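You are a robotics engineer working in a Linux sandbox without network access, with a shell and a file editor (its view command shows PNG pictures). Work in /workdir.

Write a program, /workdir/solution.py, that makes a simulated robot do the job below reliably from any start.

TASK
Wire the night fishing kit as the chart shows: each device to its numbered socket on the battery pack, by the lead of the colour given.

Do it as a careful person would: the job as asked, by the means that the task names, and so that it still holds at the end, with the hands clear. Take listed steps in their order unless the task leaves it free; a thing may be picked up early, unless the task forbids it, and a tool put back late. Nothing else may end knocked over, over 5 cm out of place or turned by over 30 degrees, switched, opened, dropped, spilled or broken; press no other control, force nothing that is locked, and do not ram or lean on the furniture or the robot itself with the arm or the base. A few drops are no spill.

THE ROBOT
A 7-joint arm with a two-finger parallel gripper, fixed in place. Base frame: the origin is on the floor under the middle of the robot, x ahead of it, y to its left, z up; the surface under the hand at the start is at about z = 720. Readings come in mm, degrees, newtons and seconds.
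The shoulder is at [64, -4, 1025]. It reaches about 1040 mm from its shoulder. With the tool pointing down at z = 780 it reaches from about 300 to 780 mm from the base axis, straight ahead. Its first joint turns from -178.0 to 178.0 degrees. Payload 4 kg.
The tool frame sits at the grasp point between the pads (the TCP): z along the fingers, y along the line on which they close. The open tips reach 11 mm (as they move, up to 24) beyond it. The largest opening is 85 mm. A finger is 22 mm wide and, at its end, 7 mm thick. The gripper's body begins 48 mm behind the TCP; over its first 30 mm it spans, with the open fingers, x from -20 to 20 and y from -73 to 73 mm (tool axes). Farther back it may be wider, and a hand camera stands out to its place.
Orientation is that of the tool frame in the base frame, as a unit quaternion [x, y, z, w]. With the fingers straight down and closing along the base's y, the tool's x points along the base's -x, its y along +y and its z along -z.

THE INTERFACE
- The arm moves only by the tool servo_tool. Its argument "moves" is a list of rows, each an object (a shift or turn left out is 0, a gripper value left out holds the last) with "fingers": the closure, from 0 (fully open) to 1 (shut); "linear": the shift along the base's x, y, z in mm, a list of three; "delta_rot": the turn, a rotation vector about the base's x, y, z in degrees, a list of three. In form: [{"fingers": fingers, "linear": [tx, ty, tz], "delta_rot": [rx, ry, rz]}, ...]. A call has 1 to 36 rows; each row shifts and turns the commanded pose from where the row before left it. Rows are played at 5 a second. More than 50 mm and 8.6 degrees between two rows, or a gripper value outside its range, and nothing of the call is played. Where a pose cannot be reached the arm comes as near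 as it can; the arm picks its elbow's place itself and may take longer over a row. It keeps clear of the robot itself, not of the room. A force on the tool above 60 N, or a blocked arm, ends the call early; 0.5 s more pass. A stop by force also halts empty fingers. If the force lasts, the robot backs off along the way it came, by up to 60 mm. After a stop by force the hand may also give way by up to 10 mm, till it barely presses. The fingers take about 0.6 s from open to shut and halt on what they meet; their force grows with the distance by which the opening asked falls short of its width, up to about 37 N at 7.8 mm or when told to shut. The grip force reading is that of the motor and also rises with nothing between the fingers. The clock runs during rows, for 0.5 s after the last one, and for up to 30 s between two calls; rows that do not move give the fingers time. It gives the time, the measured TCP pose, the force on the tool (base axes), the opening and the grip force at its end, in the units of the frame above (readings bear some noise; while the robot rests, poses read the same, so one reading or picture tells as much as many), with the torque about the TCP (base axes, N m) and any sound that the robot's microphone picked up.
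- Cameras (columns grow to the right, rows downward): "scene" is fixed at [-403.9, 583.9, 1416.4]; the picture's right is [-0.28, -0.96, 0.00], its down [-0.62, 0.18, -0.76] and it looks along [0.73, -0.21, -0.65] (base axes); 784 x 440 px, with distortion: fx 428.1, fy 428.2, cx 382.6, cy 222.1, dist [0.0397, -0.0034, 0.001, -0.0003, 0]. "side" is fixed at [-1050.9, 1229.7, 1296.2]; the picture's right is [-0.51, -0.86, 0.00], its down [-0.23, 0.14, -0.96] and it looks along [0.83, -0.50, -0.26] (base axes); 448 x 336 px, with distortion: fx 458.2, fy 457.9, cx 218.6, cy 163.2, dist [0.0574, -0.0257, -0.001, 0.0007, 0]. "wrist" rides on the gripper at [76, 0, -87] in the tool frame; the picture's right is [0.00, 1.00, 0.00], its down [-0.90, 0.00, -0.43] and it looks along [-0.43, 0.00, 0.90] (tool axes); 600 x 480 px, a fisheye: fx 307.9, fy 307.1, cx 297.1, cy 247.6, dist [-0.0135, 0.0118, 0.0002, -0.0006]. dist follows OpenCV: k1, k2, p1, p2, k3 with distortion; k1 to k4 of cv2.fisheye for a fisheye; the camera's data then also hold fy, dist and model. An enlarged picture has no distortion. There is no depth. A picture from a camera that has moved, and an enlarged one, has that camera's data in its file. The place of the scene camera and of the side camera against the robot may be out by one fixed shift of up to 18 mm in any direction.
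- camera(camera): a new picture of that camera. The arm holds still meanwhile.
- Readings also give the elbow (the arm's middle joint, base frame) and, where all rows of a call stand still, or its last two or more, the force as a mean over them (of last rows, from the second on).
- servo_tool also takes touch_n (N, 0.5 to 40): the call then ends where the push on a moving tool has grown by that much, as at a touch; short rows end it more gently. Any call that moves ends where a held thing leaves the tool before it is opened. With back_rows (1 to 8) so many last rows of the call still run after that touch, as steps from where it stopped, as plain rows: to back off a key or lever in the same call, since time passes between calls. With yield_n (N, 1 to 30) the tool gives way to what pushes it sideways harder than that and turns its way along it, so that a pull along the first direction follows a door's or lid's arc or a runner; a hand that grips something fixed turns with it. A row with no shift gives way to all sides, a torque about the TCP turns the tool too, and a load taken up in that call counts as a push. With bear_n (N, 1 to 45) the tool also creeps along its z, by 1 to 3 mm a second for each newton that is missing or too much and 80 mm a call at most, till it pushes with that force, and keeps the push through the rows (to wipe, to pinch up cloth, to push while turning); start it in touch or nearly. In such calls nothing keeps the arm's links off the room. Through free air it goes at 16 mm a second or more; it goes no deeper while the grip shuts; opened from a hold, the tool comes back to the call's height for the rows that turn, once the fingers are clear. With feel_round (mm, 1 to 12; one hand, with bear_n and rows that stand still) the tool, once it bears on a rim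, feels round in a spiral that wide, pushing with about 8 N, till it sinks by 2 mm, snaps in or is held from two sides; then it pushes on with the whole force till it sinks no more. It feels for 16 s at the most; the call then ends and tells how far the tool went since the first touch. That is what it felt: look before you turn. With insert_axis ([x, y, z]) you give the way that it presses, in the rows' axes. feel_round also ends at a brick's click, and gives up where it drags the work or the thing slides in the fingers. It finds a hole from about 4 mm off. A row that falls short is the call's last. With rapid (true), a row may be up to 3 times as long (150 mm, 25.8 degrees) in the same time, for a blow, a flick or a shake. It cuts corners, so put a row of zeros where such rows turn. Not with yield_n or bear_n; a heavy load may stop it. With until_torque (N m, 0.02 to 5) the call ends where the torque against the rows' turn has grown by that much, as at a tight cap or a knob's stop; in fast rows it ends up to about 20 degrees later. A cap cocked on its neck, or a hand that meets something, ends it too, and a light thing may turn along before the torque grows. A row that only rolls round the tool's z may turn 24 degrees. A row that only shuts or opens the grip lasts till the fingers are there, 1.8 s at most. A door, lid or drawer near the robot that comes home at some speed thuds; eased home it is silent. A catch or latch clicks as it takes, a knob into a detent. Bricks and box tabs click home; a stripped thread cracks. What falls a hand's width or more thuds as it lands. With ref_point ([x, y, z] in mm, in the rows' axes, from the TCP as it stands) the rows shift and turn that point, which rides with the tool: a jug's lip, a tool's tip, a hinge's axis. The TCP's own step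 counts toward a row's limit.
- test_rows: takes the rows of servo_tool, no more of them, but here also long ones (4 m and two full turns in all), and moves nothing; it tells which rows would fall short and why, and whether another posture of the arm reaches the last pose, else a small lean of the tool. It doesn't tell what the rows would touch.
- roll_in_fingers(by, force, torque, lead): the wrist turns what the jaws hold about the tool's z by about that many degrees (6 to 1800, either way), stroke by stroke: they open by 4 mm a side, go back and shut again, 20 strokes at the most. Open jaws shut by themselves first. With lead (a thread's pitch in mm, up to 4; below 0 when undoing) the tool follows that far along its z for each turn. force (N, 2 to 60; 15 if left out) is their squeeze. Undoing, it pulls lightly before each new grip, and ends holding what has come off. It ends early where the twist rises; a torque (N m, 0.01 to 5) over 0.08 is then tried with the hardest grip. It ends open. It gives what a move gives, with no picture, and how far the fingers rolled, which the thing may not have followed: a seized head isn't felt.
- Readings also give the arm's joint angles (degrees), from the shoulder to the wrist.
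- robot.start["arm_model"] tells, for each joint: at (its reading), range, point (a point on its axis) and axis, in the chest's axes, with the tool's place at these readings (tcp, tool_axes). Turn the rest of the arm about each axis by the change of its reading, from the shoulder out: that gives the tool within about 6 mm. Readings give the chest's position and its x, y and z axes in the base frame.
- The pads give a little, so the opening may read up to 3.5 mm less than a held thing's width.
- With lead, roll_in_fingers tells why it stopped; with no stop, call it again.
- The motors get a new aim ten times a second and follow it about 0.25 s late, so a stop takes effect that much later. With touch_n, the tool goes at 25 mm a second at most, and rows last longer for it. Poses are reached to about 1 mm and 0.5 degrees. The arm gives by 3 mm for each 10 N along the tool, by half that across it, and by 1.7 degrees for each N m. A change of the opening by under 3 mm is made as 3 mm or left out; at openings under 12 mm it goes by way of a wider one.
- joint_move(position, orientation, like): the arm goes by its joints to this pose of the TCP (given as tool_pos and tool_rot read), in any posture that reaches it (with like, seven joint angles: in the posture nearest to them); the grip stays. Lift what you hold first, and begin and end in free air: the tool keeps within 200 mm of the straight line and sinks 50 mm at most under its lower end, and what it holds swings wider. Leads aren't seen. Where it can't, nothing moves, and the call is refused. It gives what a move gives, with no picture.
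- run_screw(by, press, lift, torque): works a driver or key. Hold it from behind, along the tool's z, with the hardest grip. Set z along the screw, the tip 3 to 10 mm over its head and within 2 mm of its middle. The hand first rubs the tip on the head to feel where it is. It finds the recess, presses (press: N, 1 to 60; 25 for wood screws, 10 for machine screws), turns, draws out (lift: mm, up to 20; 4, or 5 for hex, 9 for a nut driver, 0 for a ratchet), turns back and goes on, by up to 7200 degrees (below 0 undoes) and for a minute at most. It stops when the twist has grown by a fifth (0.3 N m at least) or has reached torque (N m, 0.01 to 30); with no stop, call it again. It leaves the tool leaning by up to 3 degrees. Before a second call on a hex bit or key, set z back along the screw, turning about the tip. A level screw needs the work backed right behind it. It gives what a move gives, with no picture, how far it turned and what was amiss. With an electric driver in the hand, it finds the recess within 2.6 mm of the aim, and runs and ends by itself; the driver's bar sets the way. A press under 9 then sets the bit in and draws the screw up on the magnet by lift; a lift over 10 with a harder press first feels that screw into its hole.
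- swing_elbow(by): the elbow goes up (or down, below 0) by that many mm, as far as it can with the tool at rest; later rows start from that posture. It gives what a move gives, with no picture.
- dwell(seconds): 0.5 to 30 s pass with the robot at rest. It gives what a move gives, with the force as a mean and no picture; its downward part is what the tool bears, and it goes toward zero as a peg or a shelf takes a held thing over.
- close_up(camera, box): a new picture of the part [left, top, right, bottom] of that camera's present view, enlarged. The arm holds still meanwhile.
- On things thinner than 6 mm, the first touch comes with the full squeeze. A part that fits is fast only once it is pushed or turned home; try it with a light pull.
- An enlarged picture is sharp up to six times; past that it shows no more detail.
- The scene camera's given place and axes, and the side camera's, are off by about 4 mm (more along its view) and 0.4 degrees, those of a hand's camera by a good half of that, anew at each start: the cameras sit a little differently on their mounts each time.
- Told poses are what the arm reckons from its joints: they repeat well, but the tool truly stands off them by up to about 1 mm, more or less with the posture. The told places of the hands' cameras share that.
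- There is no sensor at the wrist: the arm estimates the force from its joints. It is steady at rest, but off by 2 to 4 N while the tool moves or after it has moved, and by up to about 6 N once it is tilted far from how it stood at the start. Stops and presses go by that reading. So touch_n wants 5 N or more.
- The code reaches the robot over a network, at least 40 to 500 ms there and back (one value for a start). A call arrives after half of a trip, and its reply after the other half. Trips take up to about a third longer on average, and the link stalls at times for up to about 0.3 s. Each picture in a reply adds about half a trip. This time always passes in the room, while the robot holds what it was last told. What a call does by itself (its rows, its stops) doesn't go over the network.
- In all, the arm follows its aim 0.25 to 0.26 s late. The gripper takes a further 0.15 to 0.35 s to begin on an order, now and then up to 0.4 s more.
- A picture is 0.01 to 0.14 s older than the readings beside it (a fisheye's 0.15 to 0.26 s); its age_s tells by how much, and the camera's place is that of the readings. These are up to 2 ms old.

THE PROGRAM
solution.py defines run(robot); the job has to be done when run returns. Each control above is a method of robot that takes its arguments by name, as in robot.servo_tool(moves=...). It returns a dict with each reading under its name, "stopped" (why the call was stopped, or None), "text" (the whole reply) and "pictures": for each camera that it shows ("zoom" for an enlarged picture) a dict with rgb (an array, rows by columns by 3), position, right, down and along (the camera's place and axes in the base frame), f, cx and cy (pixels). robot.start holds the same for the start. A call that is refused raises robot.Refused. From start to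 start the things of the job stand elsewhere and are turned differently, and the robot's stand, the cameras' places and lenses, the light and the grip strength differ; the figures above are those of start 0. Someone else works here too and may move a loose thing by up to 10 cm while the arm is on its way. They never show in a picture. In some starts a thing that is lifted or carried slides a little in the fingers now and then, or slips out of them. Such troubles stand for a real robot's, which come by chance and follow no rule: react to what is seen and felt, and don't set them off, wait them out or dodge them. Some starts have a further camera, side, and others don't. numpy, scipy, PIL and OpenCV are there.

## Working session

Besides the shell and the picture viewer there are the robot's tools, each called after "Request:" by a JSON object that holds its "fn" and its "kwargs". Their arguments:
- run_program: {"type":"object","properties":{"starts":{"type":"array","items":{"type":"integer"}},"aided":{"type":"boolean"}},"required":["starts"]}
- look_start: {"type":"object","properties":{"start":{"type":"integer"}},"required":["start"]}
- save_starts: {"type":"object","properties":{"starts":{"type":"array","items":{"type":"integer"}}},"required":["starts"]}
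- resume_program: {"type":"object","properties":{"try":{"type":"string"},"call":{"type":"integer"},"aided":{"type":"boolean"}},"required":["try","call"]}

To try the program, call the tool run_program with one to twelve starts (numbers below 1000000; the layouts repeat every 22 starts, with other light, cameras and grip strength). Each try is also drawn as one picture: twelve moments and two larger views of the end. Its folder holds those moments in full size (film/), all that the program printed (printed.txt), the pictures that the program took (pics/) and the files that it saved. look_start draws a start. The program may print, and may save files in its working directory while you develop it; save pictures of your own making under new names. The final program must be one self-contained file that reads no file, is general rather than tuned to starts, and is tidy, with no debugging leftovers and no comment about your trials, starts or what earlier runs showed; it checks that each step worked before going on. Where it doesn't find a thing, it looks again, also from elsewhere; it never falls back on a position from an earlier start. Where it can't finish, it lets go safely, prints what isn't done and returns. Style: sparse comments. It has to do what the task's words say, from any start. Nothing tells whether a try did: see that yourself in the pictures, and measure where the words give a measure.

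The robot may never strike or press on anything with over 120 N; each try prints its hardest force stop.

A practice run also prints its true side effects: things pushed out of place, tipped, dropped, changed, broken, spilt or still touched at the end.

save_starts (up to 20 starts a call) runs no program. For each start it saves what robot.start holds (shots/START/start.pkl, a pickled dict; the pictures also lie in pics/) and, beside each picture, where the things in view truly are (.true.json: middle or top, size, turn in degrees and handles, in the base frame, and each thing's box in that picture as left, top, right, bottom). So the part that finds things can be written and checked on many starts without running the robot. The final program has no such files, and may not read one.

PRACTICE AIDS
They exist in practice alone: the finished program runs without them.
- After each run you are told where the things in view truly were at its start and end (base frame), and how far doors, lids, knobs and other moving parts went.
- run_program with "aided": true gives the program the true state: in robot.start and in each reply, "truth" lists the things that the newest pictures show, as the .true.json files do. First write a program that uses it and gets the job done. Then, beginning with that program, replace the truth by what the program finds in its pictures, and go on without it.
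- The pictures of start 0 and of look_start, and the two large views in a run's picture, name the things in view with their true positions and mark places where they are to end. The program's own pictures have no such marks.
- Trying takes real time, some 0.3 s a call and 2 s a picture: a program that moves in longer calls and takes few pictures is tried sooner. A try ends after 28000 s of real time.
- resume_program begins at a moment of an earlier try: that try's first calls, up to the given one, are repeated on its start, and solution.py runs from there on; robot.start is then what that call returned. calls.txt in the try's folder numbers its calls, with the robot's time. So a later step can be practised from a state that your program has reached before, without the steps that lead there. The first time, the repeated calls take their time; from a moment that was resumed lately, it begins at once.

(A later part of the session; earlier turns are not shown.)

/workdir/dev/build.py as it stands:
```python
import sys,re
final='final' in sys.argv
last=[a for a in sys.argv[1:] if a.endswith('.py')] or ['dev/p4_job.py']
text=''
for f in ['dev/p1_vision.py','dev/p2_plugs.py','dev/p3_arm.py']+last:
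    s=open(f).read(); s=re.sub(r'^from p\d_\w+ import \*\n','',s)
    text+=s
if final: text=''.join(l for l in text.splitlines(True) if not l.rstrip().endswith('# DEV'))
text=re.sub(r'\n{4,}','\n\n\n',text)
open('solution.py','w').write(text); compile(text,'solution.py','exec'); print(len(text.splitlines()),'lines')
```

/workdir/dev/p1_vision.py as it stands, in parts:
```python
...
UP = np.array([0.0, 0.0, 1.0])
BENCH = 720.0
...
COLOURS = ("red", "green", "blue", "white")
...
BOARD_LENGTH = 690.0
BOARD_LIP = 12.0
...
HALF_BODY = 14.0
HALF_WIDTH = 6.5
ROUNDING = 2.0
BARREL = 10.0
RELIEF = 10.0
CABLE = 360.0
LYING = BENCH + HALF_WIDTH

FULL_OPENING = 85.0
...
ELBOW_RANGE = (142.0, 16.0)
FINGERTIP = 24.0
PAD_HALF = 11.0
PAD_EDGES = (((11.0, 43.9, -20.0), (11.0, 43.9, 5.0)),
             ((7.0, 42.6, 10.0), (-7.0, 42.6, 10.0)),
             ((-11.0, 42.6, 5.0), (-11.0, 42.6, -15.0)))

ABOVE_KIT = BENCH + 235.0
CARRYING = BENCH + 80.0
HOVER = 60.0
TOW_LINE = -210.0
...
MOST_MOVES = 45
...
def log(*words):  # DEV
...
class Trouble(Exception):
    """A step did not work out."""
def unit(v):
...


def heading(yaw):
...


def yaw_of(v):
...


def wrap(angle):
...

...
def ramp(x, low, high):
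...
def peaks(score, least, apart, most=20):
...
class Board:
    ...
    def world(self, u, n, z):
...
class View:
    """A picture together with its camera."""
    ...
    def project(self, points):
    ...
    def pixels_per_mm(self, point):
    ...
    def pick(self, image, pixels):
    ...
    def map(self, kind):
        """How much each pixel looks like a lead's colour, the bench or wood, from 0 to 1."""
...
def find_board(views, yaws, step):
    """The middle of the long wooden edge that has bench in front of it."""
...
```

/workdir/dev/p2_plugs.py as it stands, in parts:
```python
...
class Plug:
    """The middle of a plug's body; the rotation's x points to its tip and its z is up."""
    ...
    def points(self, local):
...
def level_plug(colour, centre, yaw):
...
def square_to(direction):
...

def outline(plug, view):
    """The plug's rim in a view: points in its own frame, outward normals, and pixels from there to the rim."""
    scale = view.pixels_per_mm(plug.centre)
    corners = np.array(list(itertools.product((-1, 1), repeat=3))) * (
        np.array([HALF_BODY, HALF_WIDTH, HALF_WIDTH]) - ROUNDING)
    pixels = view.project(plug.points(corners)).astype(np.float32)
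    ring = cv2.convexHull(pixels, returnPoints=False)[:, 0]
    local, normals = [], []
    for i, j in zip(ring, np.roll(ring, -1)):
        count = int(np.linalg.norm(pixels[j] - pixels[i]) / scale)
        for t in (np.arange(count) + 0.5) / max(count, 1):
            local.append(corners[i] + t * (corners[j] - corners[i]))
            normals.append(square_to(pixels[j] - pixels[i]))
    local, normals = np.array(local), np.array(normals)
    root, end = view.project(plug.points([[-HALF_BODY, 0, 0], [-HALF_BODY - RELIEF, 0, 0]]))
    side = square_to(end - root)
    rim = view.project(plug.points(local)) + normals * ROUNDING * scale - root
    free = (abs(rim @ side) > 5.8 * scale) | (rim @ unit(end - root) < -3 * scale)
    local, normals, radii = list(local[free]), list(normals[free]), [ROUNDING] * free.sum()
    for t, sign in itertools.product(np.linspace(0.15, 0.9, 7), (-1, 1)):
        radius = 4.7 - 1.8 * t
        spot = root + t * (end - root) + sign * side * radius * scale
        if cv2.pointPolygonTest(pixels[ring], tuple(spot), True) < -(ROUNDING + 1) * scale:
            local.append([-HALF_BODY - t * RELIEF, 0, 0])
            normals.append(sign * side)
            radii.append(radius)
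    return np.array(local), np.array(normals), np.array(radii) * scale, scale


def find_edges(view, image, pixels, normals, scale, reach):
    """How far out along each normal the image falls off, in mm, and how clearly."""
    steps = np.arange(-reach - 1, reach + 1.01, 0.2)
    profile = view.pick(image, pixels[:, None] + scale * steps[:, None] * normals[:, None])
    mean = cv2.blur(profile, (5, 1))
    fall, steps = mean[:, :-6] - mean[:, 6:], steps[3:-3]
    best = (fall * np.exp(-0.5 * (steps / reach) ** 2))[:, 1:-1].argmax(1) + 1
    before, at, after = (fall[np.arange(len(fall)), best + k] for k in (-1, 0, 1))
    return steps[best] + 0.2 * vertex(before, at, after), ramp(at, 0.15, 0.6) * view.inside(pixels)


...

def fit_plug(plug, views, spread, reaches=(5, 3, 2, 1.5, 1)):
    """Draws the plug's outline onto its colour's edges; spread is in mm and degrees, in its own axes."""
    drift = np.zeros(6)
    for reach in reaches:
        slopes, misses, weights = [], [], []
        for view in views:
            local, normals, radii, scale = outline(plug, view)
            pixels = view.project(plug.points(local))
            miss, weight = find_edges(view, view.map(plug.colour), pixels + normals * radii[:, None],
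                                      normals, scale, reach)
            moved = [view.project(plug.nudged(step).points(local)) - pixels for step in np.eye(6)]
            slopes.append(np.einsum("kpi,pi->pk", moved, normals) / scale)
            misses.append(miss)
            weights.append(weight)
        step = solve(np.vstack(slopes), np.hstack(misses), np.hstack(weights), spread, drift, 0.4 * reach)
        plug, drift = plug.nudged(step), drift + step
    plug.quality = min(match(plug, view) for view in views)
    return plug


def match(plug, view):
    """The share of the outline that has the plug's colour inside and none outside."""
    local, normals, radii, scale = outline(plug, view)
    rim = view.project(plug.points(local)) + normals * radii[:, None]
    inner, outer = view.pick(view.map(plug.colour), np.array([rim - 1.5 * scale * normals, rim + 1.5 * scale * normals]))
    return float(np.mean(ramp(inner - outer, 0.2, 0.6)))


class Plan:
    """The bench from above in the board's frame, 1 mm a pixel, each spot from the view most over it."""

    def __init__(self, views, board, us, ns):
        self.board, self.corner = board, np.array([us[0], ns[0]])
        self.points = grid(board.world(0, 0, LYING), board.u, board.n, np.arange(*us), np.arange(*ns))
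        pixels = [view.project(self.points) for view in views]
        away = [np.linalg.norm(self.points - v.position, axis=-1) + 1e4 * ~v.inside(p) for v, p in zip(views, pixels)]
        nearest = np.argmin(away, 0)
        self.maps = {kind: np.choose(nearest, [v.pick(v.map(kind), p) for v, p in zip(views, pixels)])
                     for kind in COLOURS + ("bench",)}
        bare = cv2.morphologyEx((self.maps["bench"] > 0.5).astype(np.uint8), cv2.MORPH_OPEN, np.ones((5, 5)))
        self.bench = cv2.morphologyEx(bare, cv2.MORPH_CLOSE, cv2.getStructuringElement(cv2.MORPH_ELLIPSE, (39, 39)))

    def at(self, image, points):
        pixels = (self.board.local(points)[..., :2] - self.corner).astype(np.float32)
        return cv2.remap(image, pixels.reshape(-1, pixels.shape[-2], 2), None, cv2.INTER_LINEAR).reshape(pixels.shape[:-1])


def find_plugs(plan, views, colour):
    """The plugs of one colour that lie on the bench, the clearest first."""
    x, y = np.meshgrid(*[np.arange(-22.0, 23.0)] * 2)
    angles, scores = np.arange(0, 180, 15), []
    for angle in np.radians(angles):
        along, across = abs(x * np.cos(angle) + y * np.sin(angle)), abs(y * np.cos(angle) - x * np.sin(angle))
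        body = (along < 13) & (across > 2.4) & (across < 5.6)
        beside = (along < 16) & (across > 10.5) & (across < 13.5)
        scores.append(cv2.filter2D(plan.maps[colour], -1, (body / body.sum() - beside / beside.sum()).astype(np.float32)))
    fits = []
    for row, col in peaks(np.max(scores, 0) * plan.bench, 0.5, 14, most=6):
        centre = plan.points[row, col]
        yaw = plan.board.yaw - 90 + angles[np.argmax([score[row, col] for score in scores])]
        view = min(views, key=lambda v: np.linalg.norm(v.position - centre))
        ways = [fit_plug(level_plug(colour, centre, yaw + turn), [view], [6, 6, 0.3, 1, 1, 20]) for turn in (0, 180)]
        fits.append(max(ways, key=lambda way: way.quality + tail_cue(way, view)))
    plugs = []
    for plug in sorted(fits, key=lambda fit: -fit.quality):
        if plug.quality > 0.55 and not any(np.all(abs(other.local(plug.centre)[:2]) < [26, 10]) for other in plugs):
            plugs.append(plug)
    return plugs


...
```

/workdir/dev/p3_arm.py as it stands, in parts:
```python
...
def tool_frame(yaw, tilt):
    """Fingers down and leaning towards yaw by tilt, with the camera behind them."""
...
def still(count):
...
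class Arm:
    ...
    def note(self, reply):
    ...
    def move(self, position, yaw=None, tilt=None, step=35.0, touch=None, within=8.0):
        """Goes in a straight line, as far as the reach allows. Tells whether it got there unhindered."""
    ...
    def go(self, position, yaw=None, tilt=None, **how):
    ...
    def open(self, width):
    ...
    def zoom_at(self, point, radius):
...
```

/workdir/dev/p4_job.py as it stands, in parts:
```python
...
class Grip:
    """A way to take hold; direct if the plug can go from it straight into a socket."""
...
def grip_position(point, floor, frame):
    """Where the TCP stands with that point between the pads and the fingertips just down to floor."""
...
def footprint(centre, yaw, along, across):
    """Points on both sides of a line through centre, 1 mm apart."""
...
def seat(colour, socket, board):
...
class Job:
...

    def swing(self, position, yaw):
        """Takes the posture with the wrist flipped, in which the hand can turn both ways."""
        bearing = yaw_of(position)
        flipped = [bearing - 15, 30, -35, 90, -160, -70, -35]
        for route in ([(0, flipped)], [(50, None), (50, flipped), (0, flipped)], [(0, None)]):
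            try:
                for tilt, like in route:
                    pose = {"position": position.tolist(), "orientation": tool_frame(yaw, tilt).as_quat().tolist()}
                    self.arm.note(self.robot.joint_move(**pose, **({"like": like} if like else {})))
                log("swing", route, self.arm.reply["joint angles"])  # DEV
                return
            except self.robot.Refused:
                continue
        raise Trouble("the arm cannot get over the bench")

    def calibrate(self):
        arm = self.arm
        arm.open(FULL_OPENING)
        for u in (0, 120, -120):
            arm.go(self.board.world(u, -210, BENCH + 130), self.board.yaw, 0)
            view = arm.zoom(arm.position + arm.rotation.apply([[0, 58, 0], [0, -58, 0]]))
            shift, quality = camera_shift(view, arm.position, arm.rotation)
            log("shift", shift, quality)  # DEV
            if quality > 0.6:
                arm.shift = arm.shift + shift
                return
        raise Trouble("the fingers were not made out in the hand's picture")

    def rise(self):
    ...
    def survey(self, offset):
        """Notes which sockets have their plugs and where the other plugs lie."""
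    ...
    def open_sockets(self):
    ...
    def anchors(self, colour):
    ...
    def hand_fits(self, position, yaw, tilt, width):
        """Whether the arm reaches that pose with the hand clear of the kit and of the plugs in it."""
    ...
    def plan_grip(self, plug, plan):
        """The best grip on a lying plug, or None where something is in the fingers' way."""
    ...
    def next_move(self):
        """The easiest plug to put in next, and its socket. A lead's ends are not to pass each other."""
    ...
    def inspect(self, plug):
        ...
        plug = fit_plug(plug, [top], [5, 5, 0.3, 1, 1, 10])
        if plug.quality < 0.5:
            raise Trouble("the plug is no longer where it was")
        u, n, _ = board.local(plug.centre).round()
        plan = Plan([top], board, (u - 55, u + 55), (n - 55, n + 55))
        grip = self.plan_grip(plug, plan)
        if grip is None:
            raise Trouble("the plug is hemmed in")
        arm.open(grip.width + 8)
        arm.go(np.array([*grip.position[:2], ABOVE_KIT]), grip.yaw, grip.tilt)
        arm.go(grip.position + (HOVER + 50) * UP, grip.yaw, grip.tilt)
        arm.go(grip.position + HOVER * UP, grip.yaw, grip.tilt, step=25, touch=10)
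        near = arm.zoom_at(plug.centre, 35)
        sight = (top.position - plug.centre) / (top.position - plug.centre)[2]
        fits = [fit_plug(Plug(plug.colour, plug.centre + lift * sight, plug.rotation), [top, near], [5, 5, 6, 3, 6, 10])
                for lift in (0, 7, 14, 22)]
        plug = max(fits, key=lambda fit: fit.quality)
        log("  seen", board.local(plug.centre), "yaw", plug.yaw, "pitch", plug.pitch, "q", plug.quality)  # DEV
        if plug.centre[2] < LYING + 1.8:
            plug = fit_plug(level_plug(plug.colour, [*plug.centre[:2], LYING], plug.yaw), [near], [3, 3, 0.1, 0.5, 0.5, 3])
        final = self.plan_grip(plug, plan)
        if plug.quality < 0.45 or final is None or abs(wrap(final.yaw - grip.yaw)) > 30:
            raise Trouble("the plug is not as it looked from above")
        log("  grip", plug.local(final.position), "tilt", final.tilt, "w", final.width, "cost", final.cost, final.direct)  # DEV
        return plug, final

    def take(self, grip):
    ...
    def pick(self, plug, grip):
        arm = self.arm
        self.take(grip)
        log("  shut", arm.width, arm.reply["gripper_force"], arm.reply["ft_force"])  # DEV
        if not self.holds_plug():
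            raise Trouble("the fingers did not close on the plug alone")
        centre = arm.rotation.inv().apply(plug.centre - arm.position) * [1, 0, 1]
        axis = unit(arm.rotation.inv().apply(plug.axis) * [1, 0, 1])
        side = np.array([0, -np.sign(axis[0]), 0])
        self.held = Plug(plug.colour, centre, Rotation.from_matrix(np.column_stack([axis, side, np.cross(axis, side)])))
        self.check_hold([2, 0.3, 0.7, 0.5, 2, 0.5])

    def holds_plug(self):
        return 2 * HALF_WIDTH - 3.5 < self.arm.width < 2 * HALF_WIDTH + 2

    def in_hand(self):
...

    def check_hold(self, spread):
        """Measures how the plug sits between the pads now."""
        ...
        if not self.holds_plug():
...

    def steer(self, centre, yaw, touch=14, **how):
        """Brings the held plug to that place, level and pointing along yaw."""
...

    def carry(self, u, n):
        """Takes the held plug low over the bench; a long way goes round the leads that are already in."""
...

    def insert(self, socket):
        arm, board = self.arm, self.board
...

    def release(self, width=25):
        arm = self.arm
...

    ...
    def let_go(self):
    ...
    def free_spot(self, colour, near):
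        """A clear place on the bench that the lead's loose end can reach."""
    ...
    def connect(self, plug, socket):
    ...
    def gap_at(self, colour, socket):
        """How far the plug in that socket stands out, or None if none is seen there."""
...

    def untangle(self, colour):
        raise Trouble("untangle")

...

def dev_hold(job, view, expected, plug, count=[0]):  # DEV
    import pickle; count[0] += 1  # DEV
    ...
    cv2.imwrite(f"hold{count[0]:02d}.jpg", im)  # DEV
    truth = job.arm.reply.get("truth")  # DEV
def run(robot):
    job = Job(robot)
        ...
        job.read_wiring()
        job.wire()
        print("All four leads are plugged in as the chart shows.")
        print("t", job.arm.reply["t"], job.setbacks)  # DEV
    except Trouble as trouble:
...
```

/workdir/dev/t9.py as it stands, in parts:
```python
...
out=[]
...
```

View /workdir/v/a.png

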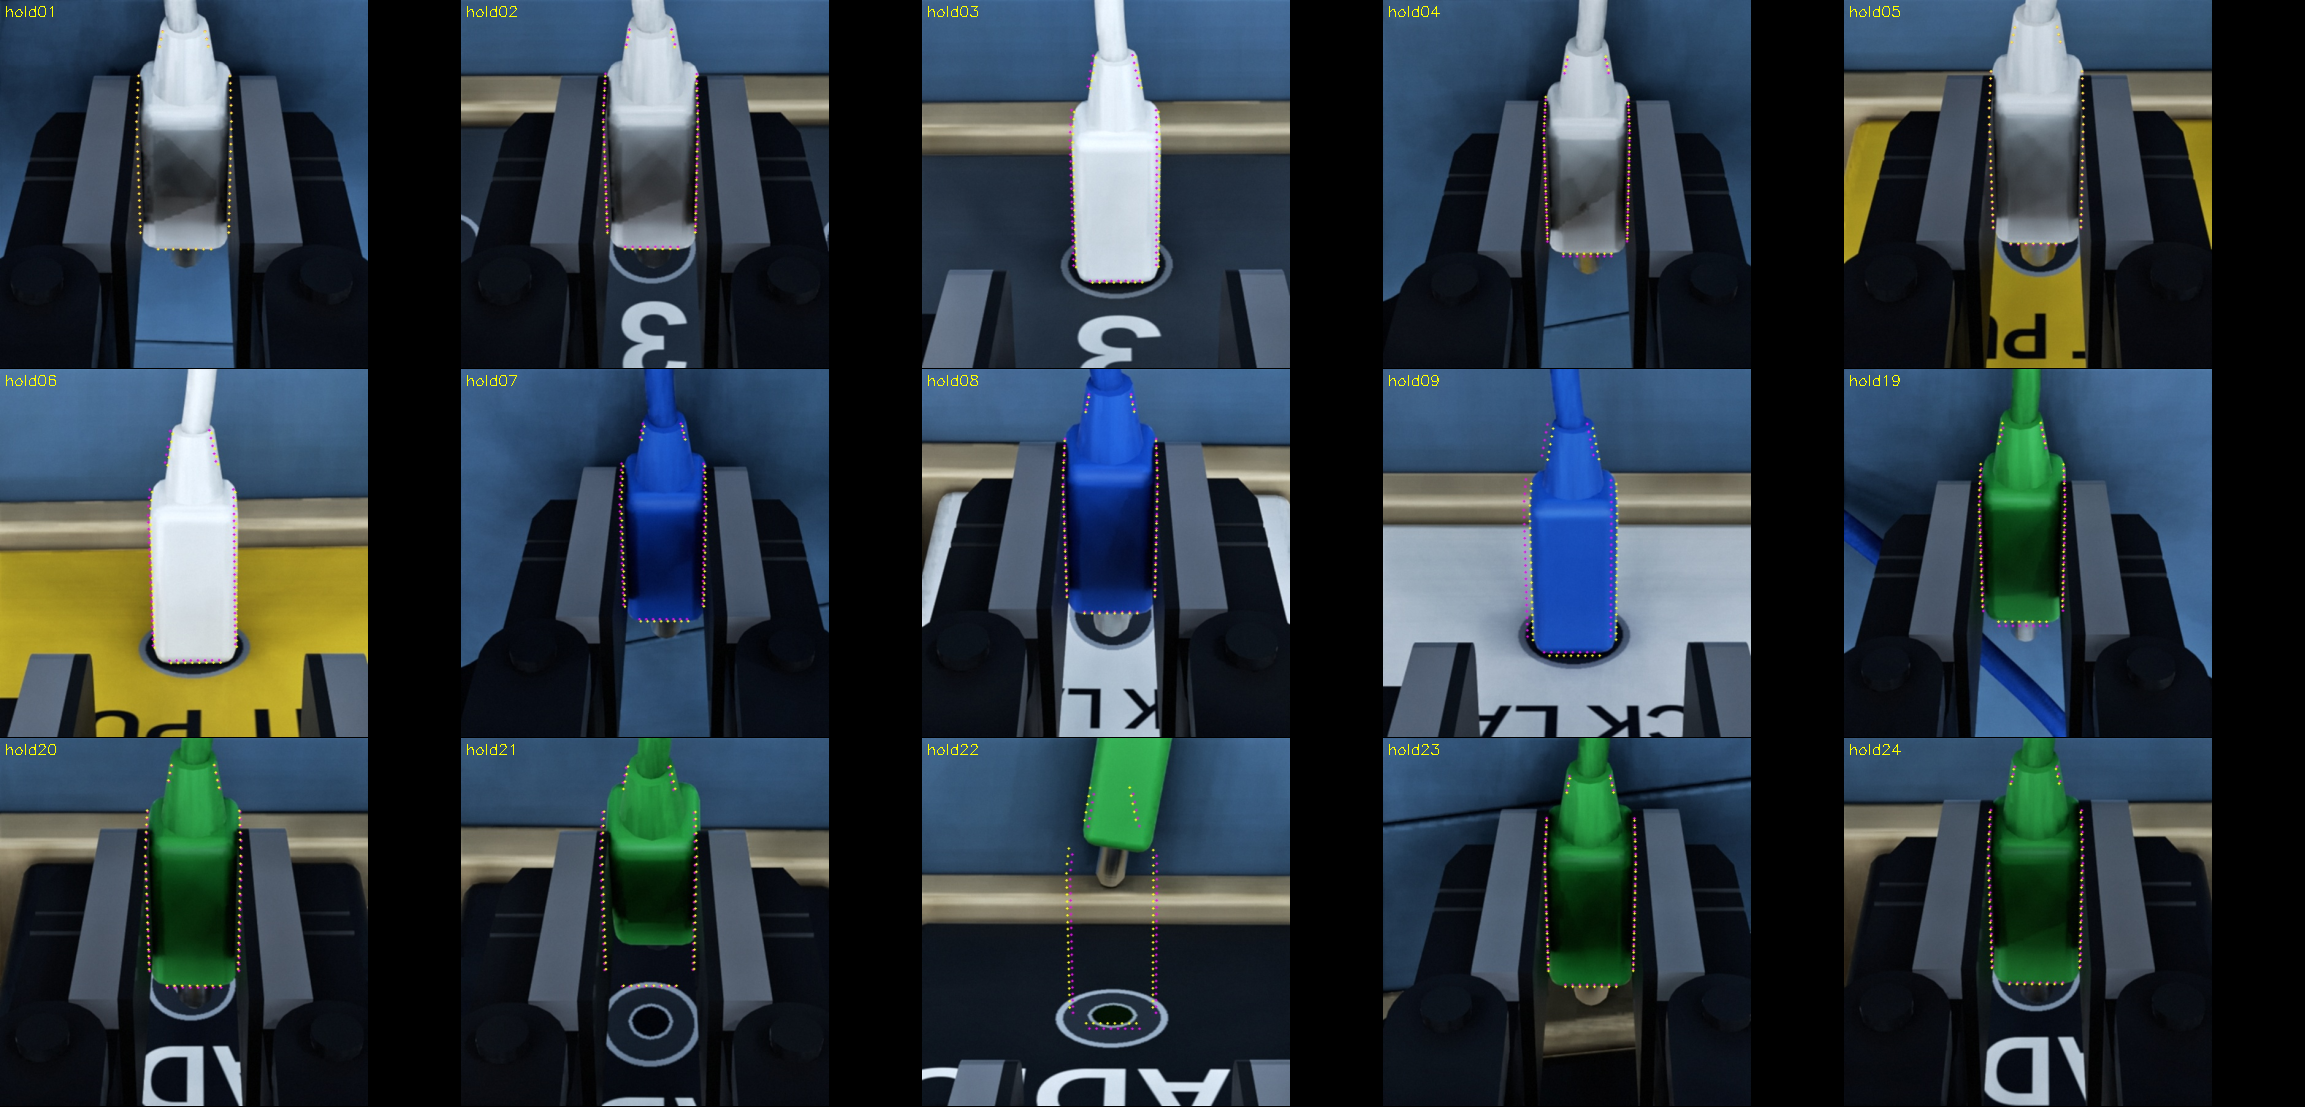

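```bash
cd /workdir && cat > dev/x2.py <<'E'
from p3_arm import *


def run(robot):
    arm = Arm(robot)
    s, b = find_board([View(robot.start["pictures"]["scene"])], np.arange(-100, 101, 1.5), 4.0)
    arm.facing = b.yaw
    def jm(p, yaw, tilt, like):
        try:
            r = arm.note(robot.joint_move(position=p.tolist(), orientation=tool_frame(yaw, tilt).as_quat().tolist(), **({"like": like} if like else {})))
            log("ok", r["t"], r["joint angles"]); return True
        except robot.Refused as e:
            log("refused", str(e)[:300]); return False
    log(robot.start["joint angles"], b.yaw, b.origin)
    p = b.world(0, -170, 1000); az = yaw_of(p)
    flipped = [az - 15, 30, -35, 90, -160, -70, -35]
    # stepwise: straight wrist, roll, bend the other way
    for tilt in (0,):
        jm(p, b.yaw, 0, robot.start["joint angles"])
        jm(p, b.yaw, 25, [az - 15, 20, -35, 110, 60, 40, 110])
        jm(p, b.yaw, 45, [az, 10, 0, 125, 0, 10, 170])
        jm(p, b.yaw, 45, [az, 10, 10, 125, -90, -10, -90])
        jm(p, b.yaw, 0, flipped)
E
python3 dev/build.py dev/x2.py
```

```text
674 lines
```

Request:
{"fn": "run_program", "kwargs": {"starts": [0,2,7,13]}}

```text
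start 0: the program ran to its end; ended at 23 s after 5 calls; force stops 0; side effects: none; picture: runs/009_start0/film.png
truly, at the start (base frame, mm): blue lead middle [246.0, 354.0, 723.0]; blue plug middle [306.0, 468.0, 726.0], turned -61.0 degrees; blue plug middle [375.0, 339.0, 726.0], turned -60.0 degrees; red lead middle [456.0, 95.0, 723.0]; red plug middle [436.0, 222.0, 726.0], turned -25.0 degrees; red plug middle [567.0, 162.0, 726.0], turned -25.0 degrees; green lead middle [14.0, 506.0, 723.0]; green plug middle [-1.0, 634.0, 726.0], turned -28.0 degrees; green plug middle [127.0, 568.0, 726.0], turned -27.0 degrees; white lead middle [342.0, 254.0, 724.0]; white plug middle [358.0, 382.0, 726.0], turned -42.0 degrees; white plug middle [467.0, 286.0, 726.0], turned -42.0 degrees
truly, at the end (base frame, mm): blue lead middle [246.0, 354.0, 723.0]; blue plug middle [306.0, 468.0, 726.0], turned -61.0 degrees; blue plug middle [375.0, 339.0, 726.0], turned -60.0 degrees; red lead middle [456.0, 95.0, 723.0]; red plug middle [436.0, 222.0, 726.0], turned -25.0 degrees; red plug middle [567.0, 162.0, 726.0], turned -25.0 degrees; green lead middle [14.0, 506.0, 723.0]; green plug middle [-1.0, 634.0, 726.0], turned -28.0 degrees; green plug middle [127.0, 568.0, 726.0], turned -27.0 degrees; white lead middle [342.0, 254.0, 724.0]; white plug middle [358.0, 382.0, 726.0], turned -42.0 degrees; white plug middle [467.0, 286.0, 726.0], turned -42.0 degrees

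start 2: the program ran to its end; ended at 28 s after 5 calls; force stops 0; side effects: none; picture: runs/009_start2/film.png
truly, at the start (base frame, mm): blue lead middle [357.0, 395.0, 723.0]; blue plug middle [371.0, 523.0, 726.0], turned -40.0 degrees; blue plug middle [484.0, 428.0, 726.0], turned -43.0 degrees; red lead middle [511.0, 111.0, 723.0]; red plug middle [490.0, 238.0, 726.0], turned -24.0 degrees; red plug middle [621.0, 178.0, 726.0], turned -24.0 degrees; green lead middle [138.0, 614.0, 723.0]; green plug middle [109.0, 739.0, 726.0], turned -21.0 degrees; green plug middle [243.0, 688.0, 726.0], turned -21.0 degrees; white lead middle [433.0, 350.0, 724.0]; white plug middle [464.0, 476.0, 726.0], turned -48.0 degrees; white plug middle [560.0, 368.0, 726.0], turned -48.0 degrees
truly, at the end (base frame, mm): blue lead middle [357.0, 395.0, 723.0]; blue plug middle [371.0, 523.0, 726.0], turned -40.0 degrees; blue plug middle [484.0, 428.0, 726.0], turned -43.0 degrees; red lead middle [511.0, 111.0, 723.0]; red plug middle [490.0, 238.0, 726.0], turned -24.0 degrees; red plug middle [621.0, 178.0, 726.0], turned -24.0 degrees; green lead middle [138.0, 614.0, 723.0]; green plug middle [109.0, 739.0, 726.0], turned -21.0 degrees; green plug middle [243.0, 688.0, 726.0], turned -21.0 degrees; white lead middle [433.0, 350.0, 724.0]; white plug middle [464.0, 476.0, 726.0], turned -48.0 degrees; white plug middle [560.0, 368.0, 726.0], turned -48.0 degrees

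start 7: the program ran to its end; ended at 8 s after 5 calls; force stops 0; side effects: none; picture: runs/009_start7/film.png
truly, at the start (base frame, mm): blue lead middle [351.0, 167.0, 723.0]; blue plug middle [469.0, 221.0, 726.0], turned -99.0 degrees; blue plug middle [445.0, 79.0, 726.0], turned -99.0 degrees; red lead middle [309.0, -178.0, 723.0]; red plug middle [435.0, -148.0, 726.0], turned -110.0 degrees; red plug middle [385.0, -283.0, 726.0], turned -110.0 degrees; green lead middle [440.0, 482.0, 723.0]; green plug middle [569.0, 482.0, 726.0], turned -124.0 degrees; green plug middle [488.0, 363.0, 726.0], turned -124.0 degrees; white lead middle [330.0, 94.0, 724.0]; white plug middle [453.0, 134.0, 726.0], turned -106.0 degrees; white plug middle [413.0, -5.0, 726.0], turned -106.0 degrees
truly, at the end (base frame, mm): blue lead middle [351.0, 167.0, 723.0]; blue plug middle [469.0, 221.0, 726.0], turned -99.0 degrees; blue plug middle [445.0, 79.0, 726.0], turned -99.0 degrees; red lead middle [309.0, -178.0, 723.0]; red plug middle [435.0, -148.0, 726.0], turned -110.0 degrees; red plug middle [385.0, -283.0, 726.0], turned -110.0 degrees; green lead middle [440.0, 482.0, 723.0]; green plug middle [569.0, 482.0, 726.0], turned -124.0 degrees; green plug middle [488.0, 363.0, 726.0], turned -124.0 degrees; white lead middle [330.0, 94.0, 724.0]; white plug middle [453.0, 134.0, 726.0], turned -106.0 degrees; white plug middle [413.0, -5.0, 726.0], turned -106.0 degrees

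start 13: the program ran to its end; ended at 38 s after 5 calls; force stops 0; side effects: none; picture: runs/009_start13/film.png
truly, at the start (base frame, mm): blue lead middle [447.0, 337.0, 723.0]; blue plug middle [568.0, 383.0, 726.0], turned -103.0 degrees; blue plug middle [535.0, 243.0, 726.0], turned -103.0 degrees; red lead middle [461.0, 14.0, 724.0]; red plug middle [572.0, 76.0, 726.0], turned -94.0 degrees; red plug middle [564.0, -67.0, 726.0], turned -96.0 degrees; green lead middle [435.0, 508.0, 723.0]; green plug middle [563.0, 517.0, 726.0], turned -120.0 degrees; green plug middle [491.0, 392.0, 726.0], turned -120.0 degrees; white lead middle [458.0, 61.0, 723.0]; white plug middle [569.0, 133.0, 726.0], turned -90.0 degrees; white plug middle [561.0, -11.0, 726.0], turned -91.0 degrees
truly, at the end (base frame, mm): blue lead middle [447.0, 337.0, 723.0]; blue plug middle [568.0, 383.0, 726.0], turned -103.0 degrees; blue plug middle [535.0, 243.0, 726.0], turned -103.0 degrees; red lead middle [461.0, 14.0, 724.0]; red plug middle [572.0, 76.0, 726.0], turned -94.0 degrees; red plug middle [564.0, -67.0, 726.0], turned -96.0 degrees; green lead middle [435.0, 508.0, 723.0]; green plug middle [563.0, 517.0, 726.0], turned -120.0 degrees; green plug middle [491.0, 392.0, 726.0], turned -120.0 degrees; white lead middle [458.0, 61.0, 723.0]; white plug middle [569.0, 133.0, 726.0], turned -90.0 degrees; white plug middle [561.0, -11.0, 726.0], turned -91.0 degrees
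```

```bash
cd /workdir && for s in 0 2 7 13; do echo == $s; cat runs/009_start$s/log.txt; done
```

```text
== 0
[46.5, 15.7, 0.8, 90.4, -0.2, 73.9, 134.4] 45.5 [380.3 501.1   0. ]
ok 2.6 [48.9, 20.1, -18.0, 91.8, 6.4, 69.0, 157.4]
ok 4.8 [25.3, 9.4, -49.1, 114.9, 29.2, 39.7, 133.3]
ok 8.5 [51.5, 2.3, -26.5, 133.8, 80.9, 23.2, 76.3]
ok 18.2 [61.6, 2.1, -16.7, 134.4, -97.8, -23.3, -105.5]
ok 22.7 [34.2, 23.8, -40.4, 91.3, -163.8, -70.7, -32.1]
== 2
[47.4, 13.7, -0.9, 83.8, 0.2, 82.5, 131.7] 45.5 [493.3 519.1   0. ]
ok 2.9 [31.5, 33.4, -35.2, 75.3, 18.9, 77.1, 159.1]
ok 5.4 [12.0, 23.5, -57.2, 103.6, 40.0, 44.5, 138.2]
ok 10.4 [86.0, 9.7, 34.3, 126.5, 39.3, 1.3, 132.2]
ok 22.5 [58.6, 9.1, 2.4, 125.7, -95.9, -7.5, -91.8]
ok 28.3 [24.8, 37.5, -50.1, 75.3, -151.6, -79.8, -28.3]
== 7
[45.3, 14.8, -4.6, 82.5, 1.2, 82.8, 130.1] 0.5 [559.5  60.9   0. ]
ok 3.5 [6.5, 7.0, -3.6, 108.1, 0.3, 65.1, 170.2]
ok 6.1 [29.3, -9.1, 11.5, 129.5, 15.2, 36.4, 152.6]
refused it found no way there; nothing moved
refused it found no way there; nothing moved
refused it found no way there; nothing moved
== 13
[14.8, 13.2, 37.4, 85.4, -8.1, 84.0, -157.2] 0.5 [618.4 189.4   0. ]
ok 4.2 [74.3, 50.7, 99.5, 93.4, -49.9, 95.2, -155.4]
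ok 18.8 [-8.2, 11.8, -51.1, 113.0, 36.2, 45.4, 117.3]
ok 23.6 [77.8, 4.2, 32.6, 132.1, 72.5, 29.5, 73.6]
ok 33.6 [45.5, 4.5, -2.0, 131.6, -104.9, -32.5, -109.5]
ok 38.1 [2.0, 22.7, -33.8, 91.1, -166.8, -70.2, -37.8]
```

```bash
cd /workdir && python3 - <<'E'
s=open('dev/p2_plugs.py').read()
a=s.index('def outline'); b=s.index('def find_edges')
s=s[:a]+'''def outline(plug, view, ends_only=False):
    """The plug's rim in a view: points in its own frame, outward normals, pixels from there to the rim, scale."""
    scale = view.pixels_per_mm(plug.centre)
    corners = np.array(list(itertools.product((-1, 1), repeat=3))) * (
        np.array([HALF_BODY, HALF_WIDTH, HALF_WIDTH]) - ROUNDING)
    pixels = view.project(plug.points(corners)).astype(np.float32)
    ring = cv2.convexHull(pixels, returnPoints=False)[:, 0]
    outward = square_to(pixels[np.roll(ring, -1)] - pixels[ring])
    root, end = view.project(plug.points([[-HALF_BODY, 0, 0], [-HALF_BODY - RELIEF, 0, 0]]))
    back, side = unit(end - root), square_to(end - root)
    body = []
    for i, j, normal, following in zip(ring, np.roll(ring, -1), outward, np.roll(outward, -1, 0)):
        count = int(np.linalg.norm(pixels[j] - pixels[i]) / scale)
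        body += [(corners[i] + (k + 0.5) / count * (corners[j] - corners[i]), normal) for k in range(count)]
        count = int(4 * np.linalg.norm(following - normal))
        body += [(corners[j], unit(normal + (k + 0.5) / count * (following - normal))) for k in range(count)]
    local, normals = (np.array(column) for column in zip(*body))
    spots = (view.project(plug.points(local)) - root) / scale + ROUNDING * normals
    relief = np.interp(spots @ back, [0, np.linalg.norm(end - root) / scale], RELIEF_RADII)
    shown = (abs(spots @ side) > relief + 0.9) | (spots @ back < -3)
    if ends_only:
        shown &= abs(normals @ back) > 0.4
    rim = [(point, normal, ROUNDING) for point, normal in zip(local[shown], normals[shown])]
    for t, sign in itertools.product(np.linspace(0.15, 0.9, 7), (-1, 1)):
        radius = np.interp(t, [0, 1], RELIEF_RADII)
        spot = root + t * (end - root) + sign * side * radius * scale
        if cv2.pointPolygonTest(pixels[ring], tuple(spot), True) < -(ROUNDING + 1) * scale:
            rim.append(([-HALF_BODY - t * RELIEF, 0, 0], sign * side, radius))
    local, normals, radii = (np.array(column) for column in zip(*rim))
    return local, normals, radii * scale, scale


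'''+s[b:]
s=s.replace('def fit_plug(plug, views, spread, reaches=(5, 3, 2, 1.5, 1)):','def fit_plug(plug, views, spread, reaches=(5, 3, 2, 1.5, 1), ends_only=False):')
s=s.replace('''            local, normals, radii, scale = outline(plug, view)
            pixels = view.project(plug.points(local))''','''            local, normals, radii, scale = outline(plug, view, ends_only)
            pixels = view.project(plug.points(local))''')
s=s.replace('min(match(plug, view) for view in views)','min(match(plug, view, ends_only) for view in views)')
a=s.index('def match'); b=s.index('class Plan')
s=s[:a]+'''def match(plug, view, ends_only):
    """The share of the outline, or of its worse end, that has the plug's colour inside and none outside."""
    local, normals, radii, scale = outline(plug, view, ends_only)
    rim = view.project(plug.points(local)) + normals * radii[:, None]
    margin = max(0.9 * scale, 1.4) * normals
    inner, outer = view.pick(view.map(plug.colour), np.array([rim - margin, rim + margin]))
    agrees, front = ramp(inner - outer, 0.2, 0.6), local[:, 0] > 0
    return float(min(agrees[front].mean(), agrees[~front].mean()) if ends_only else agrees.mean())


'''+s[b:]
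s=s.replace('''        if plug.quality > 0.55 and not any(''','''        u, n, _ = plan.board.local(plug.centre)
        on_board = abs(u) < BOARD_LENGTH / 2 and n > -BOARD_LIP
        if plug.quality > 0.5 and not on_board and not any(''')
open('dev/p2_plugs.py','w').write(s)

s=open('dev/p1_vision.py').read()
s=s.replace('RELIEF = 10.0\n','RELIEF = 10.0\nRELIEF_RADII = (4.7, 2.9)\nCABLE_RADIUS = 2.25\n')
open('dev/p1_vision.py','w').write(s)

s=open('dev/p4_job.py').read()
a=s.index('    def swing'); b=s.index('    def calibrate')
s=s[:a]+'''    def jump(self, position, yaw, tilt, posture):
        try:
            self.arm.note(self.robot.joint_move(position=position.tolist(), like=[yaw_of(position) - 12] + posture,
                                                orientation=tool_frame(yaw, tilt).as_quat().tolist()))
            log("jump", tilt, self.arm.reply["joint angles"])  # DEV
            return True
        except self.robot.Refused:
            log("jump refused", tilt)  # DEV
            return False

    def swing(self, position, yaw):
        """Takes the posture with the wrist flipped, in which the hand can turn both ways."""
        for radius, aside in itertools.product((560, 620), (0, -25, 25)):
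            if self.jump(position, yaw, 0, FLIPPED):
                return
            halfway = heading(yaw + aside) * radius + UP * (BENCH + 330)
            if not self.jump(halfway, yaw + aside, 50, HALF_FLIPPED):
                self.jump(halfway, yaw + aside, 50, UNFLIPPED)
                self.jump(halfway, yaw + aside, 50, HALF_FLIPPED)
        if not self.jump(position, yaw, 0, FLIPPED):
            self.arm.go(position, yaw, 0)

'''+s[b:]

a=s.index('        arm.open(grip.width + 8)'); b=s.index('        final = self.plan_grip(plug, plan)')
s=s[:a]+'''        arm.open(grip.width + 8)
        sideways = heading(grip.yaw + 90)
        aside = grip.position + (HOVER + 30) * UP - 55 * sideways * np.copysign(1, sideways @ board.n)
        arm.go(np.array([*aside[:2], ABOVE_KIT]), grip.yaw, grip.tilt)
        arm.go(aside, grip.yaw, grip.tilt)
        pair = [arm.zoom_at(plug.centre, 35)]
        arm.go(grip.position + HOVER * UP, grip.yaw, grip.tilt, step=20)
        pair.append(arm.zoom_at(plug.centre, 35))
        sight = (top.position - plug.centre) / (top.position - plug.centre)[2]
        fits = [fit_plug(Plug(plug.colour, plug.centre + lift * sight, plug.rotation), pair, [5, 5, 6, 3, 8, 10])
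                for lift in (0, 7, 14, 22)]
        plug = max(fits, key=lambda fit: fit.quality)
        log("  seen", board.local(plug.centre), "yaw", wrap(plug.yaw - board.yaw), "pitch", plug.pitch, "q", plug.quality)  # DEV
        dev_hold(self, pair[1], plug, plug)  # DEV
        if plug.centre[2] < LYING + 2 and abs(plug.pitch) < 5:
            flat = level_plug(plug.colour, [*plug.centre[:2], LYING], plug.yaw)
            plug = fit_plug(flat, pair[1:], [3, 3, 0.1, 0.5, 0.5, 3])
'''+s[b:]

a=s.index('        self.check_hold([2, 0.3'); b=s.index('    def holds_plug')
s=s[:a]+'''        self.check_hold([2, 0.3, 0.7, 0.5, 3, 0.5], tolerance=4.0)

'''+s[b:]
a=s.index('    def check_hold'); b=s.index('    def steer')
s=s[:a]+'''    def check_hold(self, spread, tolerance):
        """Measures how the plug sits between the pads now; one picture can only tell a small slide."""
        arm, expected = self.arm, self.in_hand()
        if not self.holds_plug():
            raise Trouble("the plug slipped out of the fingers")
        view = arm.zoom_at(expected.centre, 32)
        plug = fit_plug(expected, [view], spread, ends_only=True)
        slide = np.linalg.norm(plug.centre - expected.centre)
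        log("  hold", expected.local(plug.centre), "pitch", plug.pitch - expected.pitch, "q", plug.quality)  # DEV
        dev_hold(self, view, expected, plug)  # DEV
        if plug.quality < 0.45 or slide > tolerance or abs(plug.pitch - expected.pitch) > 2.5 * tolerance:
            raise Trouble("the plug has shifted in the fingers")
        self.held = Plug(plug.colour, arm.rotation.inv().apply(plug.centre - arm.position), arm.rotation.inv() * plug.rotation)

'''+s[b:]
a=s.index('    def insert'); b=s.index('    def release')
s=s[:a]+'''    def push(self, force, **feel):
        """Presses the held plug into the socket ahead. Tells whether it snapped home."""
        reply = self.arm.note(self.robot.servo_tool(moves=still(5), bear_n=force, insert_axis=self.board.n.tolist(), **feel))
        log("  PUSH tilt", self.arm.tilt, reply["ft_force"], [l[:60] for l in reply["text"].split("\\n") if "went" in l or "heard" in l or "stopped" in l or l.startswith("t:")])  # DEV
        return "snap" in reply["text"]

    def insert(self, socket):
        arm, board = self.arm, self.board
        before = socket - (HALF_BODY + BARREL + 7) * board.n
        self.carry(board.local(socket)[0], -50)
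        self.check_hold([3, 0.3, 3, 0.5, 8, 0.5], tolerance=3.0)
        if not self.steer(np.array([*before[:2], CARRYING]), board.yaw):
            raise Trouble("the way to the socket is blocked")
        for spiral, force in ((4, 26), (7, 32)):
            if not self.steer(before, board.yaw, step=8):
                raise Trouble("the way to the socket is blocked")
            self.check_hold([3, 0.3, 3, 0.5, 8, 0.5], tolerance=3.0)
            self.steer(before + 2 * board.n, board.yaw, step=8, within=0.8)
            if self.push(force, feel_round=spiral):
                log("  gap", seat("", socket, board).local(self.in_hand().centre))  # DEV
                return
            log("  MISSED gap", seat("", socket, board).local(self.in_hand().centre))  # DEV
            arm.move(arm.position - (BARREL + 8) * board.n, step=6)
        raise Trouble("the plug did not go into its socket")

'''+s[b:]
a=s.index('    def untangle'); b=s.index('def dev_hold')
s=s[:a]+'''    def cable_grips(self, colour):
        """Places where a lead's cable lies free on the bench."""
        plan, board = self.plan, self.board
        cable = cv2.GaussianBlur(plan.maps[colour] * plan.bench, (0, 0), 1.5)
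        dy, dx = np.gradient(cable)
        across = np.degrees(np.arctan2(*(cv2.GaussianBlur(m, (0, 0), 5) for m in (2 * dx * dy, dx * dx - dy * dy)))) / 2
        foreign = np.max([plan.maps[c] for c in COLOURS if c != colour], 0)
        grips = []
        for row, col in peaks(cable, 0.55, 8, most=80):
            point = plan.points[row, col] * [1, 1, 0] + (BENCH + CABLE_RADIUS) * UP
            yaw = board.yaw + across[row, col]
            room = footprint(point, yaw, (-13, 14), (0.5, 19))
            beside = footprint(point, yaw, (-13, 14), (6.5, 19))
            if (plan.at(foreign, room).sum() + plan.at(plan.maps[colour], beside).sum() > 4
                    or plan.at(plan.bench, room).min() == 0
                    or any(np.linalg.norm(point - socket) < 130 for socket in self.anchors(colour))):
                continue
            position = grip_position(point, BENCH + 0.6, tool_frame(yaw, 0))
            if self.hand_fits(position, yaw, 0, 22):
                grips.append(Grip(position, yaw, 0, 22, 0))
        return grips

    def untangle(self, colour):
        """Draws a plug that is hidden or hemmed in out into the open by its cable."""
        arm, board = self.arm, self.board
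        grips = self.cable_grips(colour)
        if not grips:
            raise Trouble(f"the {colour} lead cannot be got hold of")
        plugs = [p for p in self.loose if p.colour == colour]
        hidden = len(plugs) < self.seated[colour].count(False)
        known = [p.centre for p in plugs] + self.anchors(colour) or [board.world(0, -160, BENCH)]
        if hidden:
            grips.sort(key=lambda g: -min(np.linalg.norm(g.position - k) for k in known))
        else:
            tail = plugs[self.setbacks[colour] % len(plugs)].points([-40, 0, 0])
            grips.sort(key=lambda g: np.linalg.norm(g.position - tail))
        grip = grips[3 * (self.setbacks[colour] % 3) % len(grips)]
        spot = self.free_spot(colour, grip.position)
        log("UNTANGLE", colour, "hidden", hidden, board.local(grip.position), wrap(grip.yaw - board.yaw), "->", board.local(spot))  # DEV
        arm.open(grip.width)
        arm.go(np.array([*grip.position[:2], ABOVE_KIT]), grip.yaw, grip.tilt)
        arm.go(grip.position + HOVER * UP)
        self.take(grip)
        log("  shut", arm.width)  # DEV
        if not 0.8 < arm.width < 2 * CABLE_RADIUS + 2:
            raise Trouble("the fingers missed the cable")
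        way = unit(spot - grip.position * [1, 1, 0] - LYING * UP)
        if not hidden:
            way = unit(way + 1.5 * unit((grip.position - min(known[:len(plugs)], key=lambda k: np.linalg.norm(k - grip.position))) * [1, 1, 0]))
        u, n, z = board.local(grip.position + 75 * way)
        end = board.world(u, np.clip(n, TOW_LINE - 40, -100), z)
        if arm.move(grip.position + 15 * UP, step=8, touch=10):
            arm.move(end + 15 * UP, step=15, touch=10)
        arm.move(np.array([*arm.position[:2], z + 4]), step=6, touch=7)
        self.release()

    def confirm(self):
        """Looks closely at every plug and presses home one that stands out. Tells whether all were in."""
        arm, board = self.arm, self.board
        side = 1 if board.local(arm.position)[0] > 0 else -1
        seats = [(colour, socket) for colour, sockets in self.sockets.items() for socket in sockets]
        for colour, socket in sorted(seats, key=lambda s: -side * s[1] @ board.u):
            arm.go(board.world(board.local(socket)[0], -45, BENCH + 150), board.yaw, 15)
            gap = self.gap_at(colour, socket)
            if gap is None or gap > 2.0:
                log("LOOSE", colour, gap)  # DEV
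                self.press_home(colour, socket, gap or 0.0)
                return False
        return True

    def press_home(self, colour, socket, gap):
        plug = seat(colour, socket - gap * self.board.n, self.board)
        frame = tool_frame(plug.yaw, 10)
        grip = Grip(grip_position(plug.points([-4, 0, 0]), plug.centre[2] - HALF_WIDTH, frame), plug.yaw, 10, 25, 0)
        self.arm.open(grip.width)
        self.arm.go(grip.position + HOVER * UP, grip.yaw, grip.tilt)
        self.pick(plug, grip)
        self.push(30, feel_round=1)
        self.release()

    def wire(self):
        failed = dict.fromkeys(COLOURS, 0)
        for _ in range(MOST_MOVES):
            self.survey(offset=(0, 35, -35)[sum(self.setbacks.values()) % 3])
            wanting = [colour for colour, _ in self.open_sockets()]
            plug, socket = self.next_move()
            colour = plug.colour if plug else min(wanting or COLOURS, key=self.setbacks.get)
            try:
                if not wanting:
                    if self.confirm():
                        return
                elif plug and failed[colour] < 3:
                    self.connect(plug, socket)
                    failed[colour] = 0
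                else:
                    failed[colour] = 0
                    self.untangle(colour)
                    self.setbacks[colour] += 1
            except Trouble as trouble:
                log("TROUBLE", trouble)  # DEV
                self.setbacks[colour] += 1
                failed[colour] += 1
                self.let_go()
                if sum(self.setbacks.values()) > 9: raise  # DEV
        raise Trouble("too many tries")


'''+s[b:]
s=s.replace('''    truth = job.arm.reply.get("truth")  # DEV
''','''    log("    pic", count[0])  # DEV
    if "truth" in job.robot.start:  # DEV
        T = [t for t in job.robot.camera(camera="wrist")["truth"] if t["name"] == plug.colour + " plug"]  # DEV
        if T:  # DEV
            t = min(T, key=lambda t: np.linalg.norm(t["centre"] - plug.centre))  # DEV
            log("    truth-fit", plug.local(t["centre"]), "z", t["centre"][2], "tilt", t.get("tilt"), "fitpitch", plug.pitch, "yaw", wrap(2 * (t["yaw"] + 90 - plug.yaw)) / 2)  # DEV
''')
s=s.replace('''        job.wire()
''','''        job.wire()
        job.rise()
''')
open('dev/p4_job.py','w').write(s)
s=open('dev/p1_vision.py').read()
s=s.replace('FINGERTIP = 24.0\n','''FINGERTIP = 24.0
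UNFLIPPED = [15, -30, 120, 70, 20, 90]
HALF_FLIPPED = [15, -30, 120, -110, -25, -70]
FLIPPED = [30, -35, 90, -160, -70, -35]
''')
open('dev/p1_vision.py','w').write(s)
E
python3 dev/t9.py | awk '{print $1,$2,$(NF-5),$0}' | cut -c1-110 | head -0; python3 dev/t9.py | cut -c1-100; python3 dev/build.py
cat > dev/show.sh <<'E'
#!/bin/bash
# usage: show.sh RUN [pattern]
for d in /workdir/runs/$1_start*; do echo "== $d $(tail -n 2 $d/printed.txt | tr '\n' ' ' | cut -c1-200)"; grep -E "${2:-TROUBLE|MISSED|UNTANGLE|LOOSE|READ|STOPPED|refused}" $d/log.txt | cut -c1-${3:-220}; done
E
chmod +x dev/show.sh
```

```text
7 red [ 360.7 -190.2  726.5] -22 0.94 err [-4.6  0.7  0.5] -1.8
7 red [ 228.7 -141.5  726.5] -20 0.93 err [-1.5 -0.4  0.5] 0.4
7 green [-281.6  -89.1  726.5] -31 0.9 err [-0.8 -0.2  0.5] 2.8
7 blue [-142.7 -108.8  726.5] -9 1.0 err [-3.9 -1.1  0.5] -0.3
7 blue [   1.6 -131.1  726.5] -10 1.0 err [-1.6  0.4  0.5] -1.0
7 white [ -51.9 -122.8  726.5] -16 1.0 err [-0.1  0.8  0.5] 0.0
7 white [  83.8 -162.   726.5] -16 1.0 err [-3.4  1.4  0.5] -0.4
7 white [413.6 -52.2 726.5] 150 0.72 err [326.3 111.2   0.5] -14.3
1.3417816162109375
9 red [ 238.9 -125.2  726.5] 30 1.0 err [ 2.1 -0.3  0.5] -0.5
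9 red [362.2 -51.8 726.5] 30 0.93 err [ 1.3 -0.6  0.5] -1.1
9 green [-231.  -141.9  726.5] -17 1.0 err [1.3 0.2 0.5] 0.6
9 green [-368.1  -99.6  726.5] -15 0.96 err [2.1 0.3 0.5] 2.0
9 blue [-141.   -70.6  726.5] 1 1.0 err [ 1.2 -1.3  0.5] 0.7
9 blue [  3.1 -70.8 726.5] 1 0.98 err [ 1.3 -1.2  0.5] 1.1
9 white [  75.9 -109.6  726.5] 2 1.0 err [ 1.  -0.9  0.5] -1.6
9 white [ -67.8 -118.4  726.5] 4 1.0 err [1.4 0.  0.5] -0.5
1.3864123821258545
11 red [ 127.  -106.9  726.5] -10 1.0 err [ 4.8 -2.9  0.5] -0.9
11 red [ 267.4 -135.1  726.5] -12 1.0 err [ 3.8 -3.   0.5] -0.8
11 green [-221.1 -121.3  726.5] 31 1.0 err [ 4.6 -3.   0.5] -0.6
11 green [-344.  -199.   726.5] 33 1.0 err [ 2.5 -3.6  0.5] 1.1
11 blue [ -78.2 -109.1  726.5] -20 1.0 err [ 3.3 -3.6  0.5] -0.9
11 blue [  59.2 -156.6  726.5] -20 0.87 err [ 4.8 -3.2  0.5] -0.7
11 white [ 77.8 -65.6 726.5] -1 1.0 err [ 4.4 -3.4  0.5] -0.6
11 white [220.2 -67.5 726.5] 0 0.96 err [ 3.3 -3.2  0.5] 0.5
1.3807592391967773
13 red [102.9 -49.8 726.5] -5 1.0 err [-0.5  2.7  0.5] -0.8
13 red [246.5 -57.6 726.5] -6 1.0 err [0.1 2.8 0.5] 0.4
13 green [-213.8 -130.   726.5] -29 1.0 err [-1.2  3.3  0.5] 1.0
13 green [-337.6  -58.3  726.5] -28 1.0 err [-0.1  3.   0.5] 1.8
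13 blue [-62.6 -86.3 726.5] -13 1.0 err [1.  3.1 0.5] 0.4
13 blue [-203.9  -54.3  726.5] -11 0.96 err [-0.4  2.   0.5] 1.8
13 white [190.  -60.2 726.5] -2 1.0 err [-0.4  3.2  0.5] -0.7
13 white [ 46.2 -53.5 726.5] 0 1.0 err [-0.2  1.9  0.5] 0.3
13 white [-409.6  -40.3  726.5] -146 0.54 err [-456.    15.1    0.5] 33.7
1.4657182693481445
1210 lines
awk: cmd. line:1: (FILENAME=- FNR=9) fatal: attempt to access field -4
```

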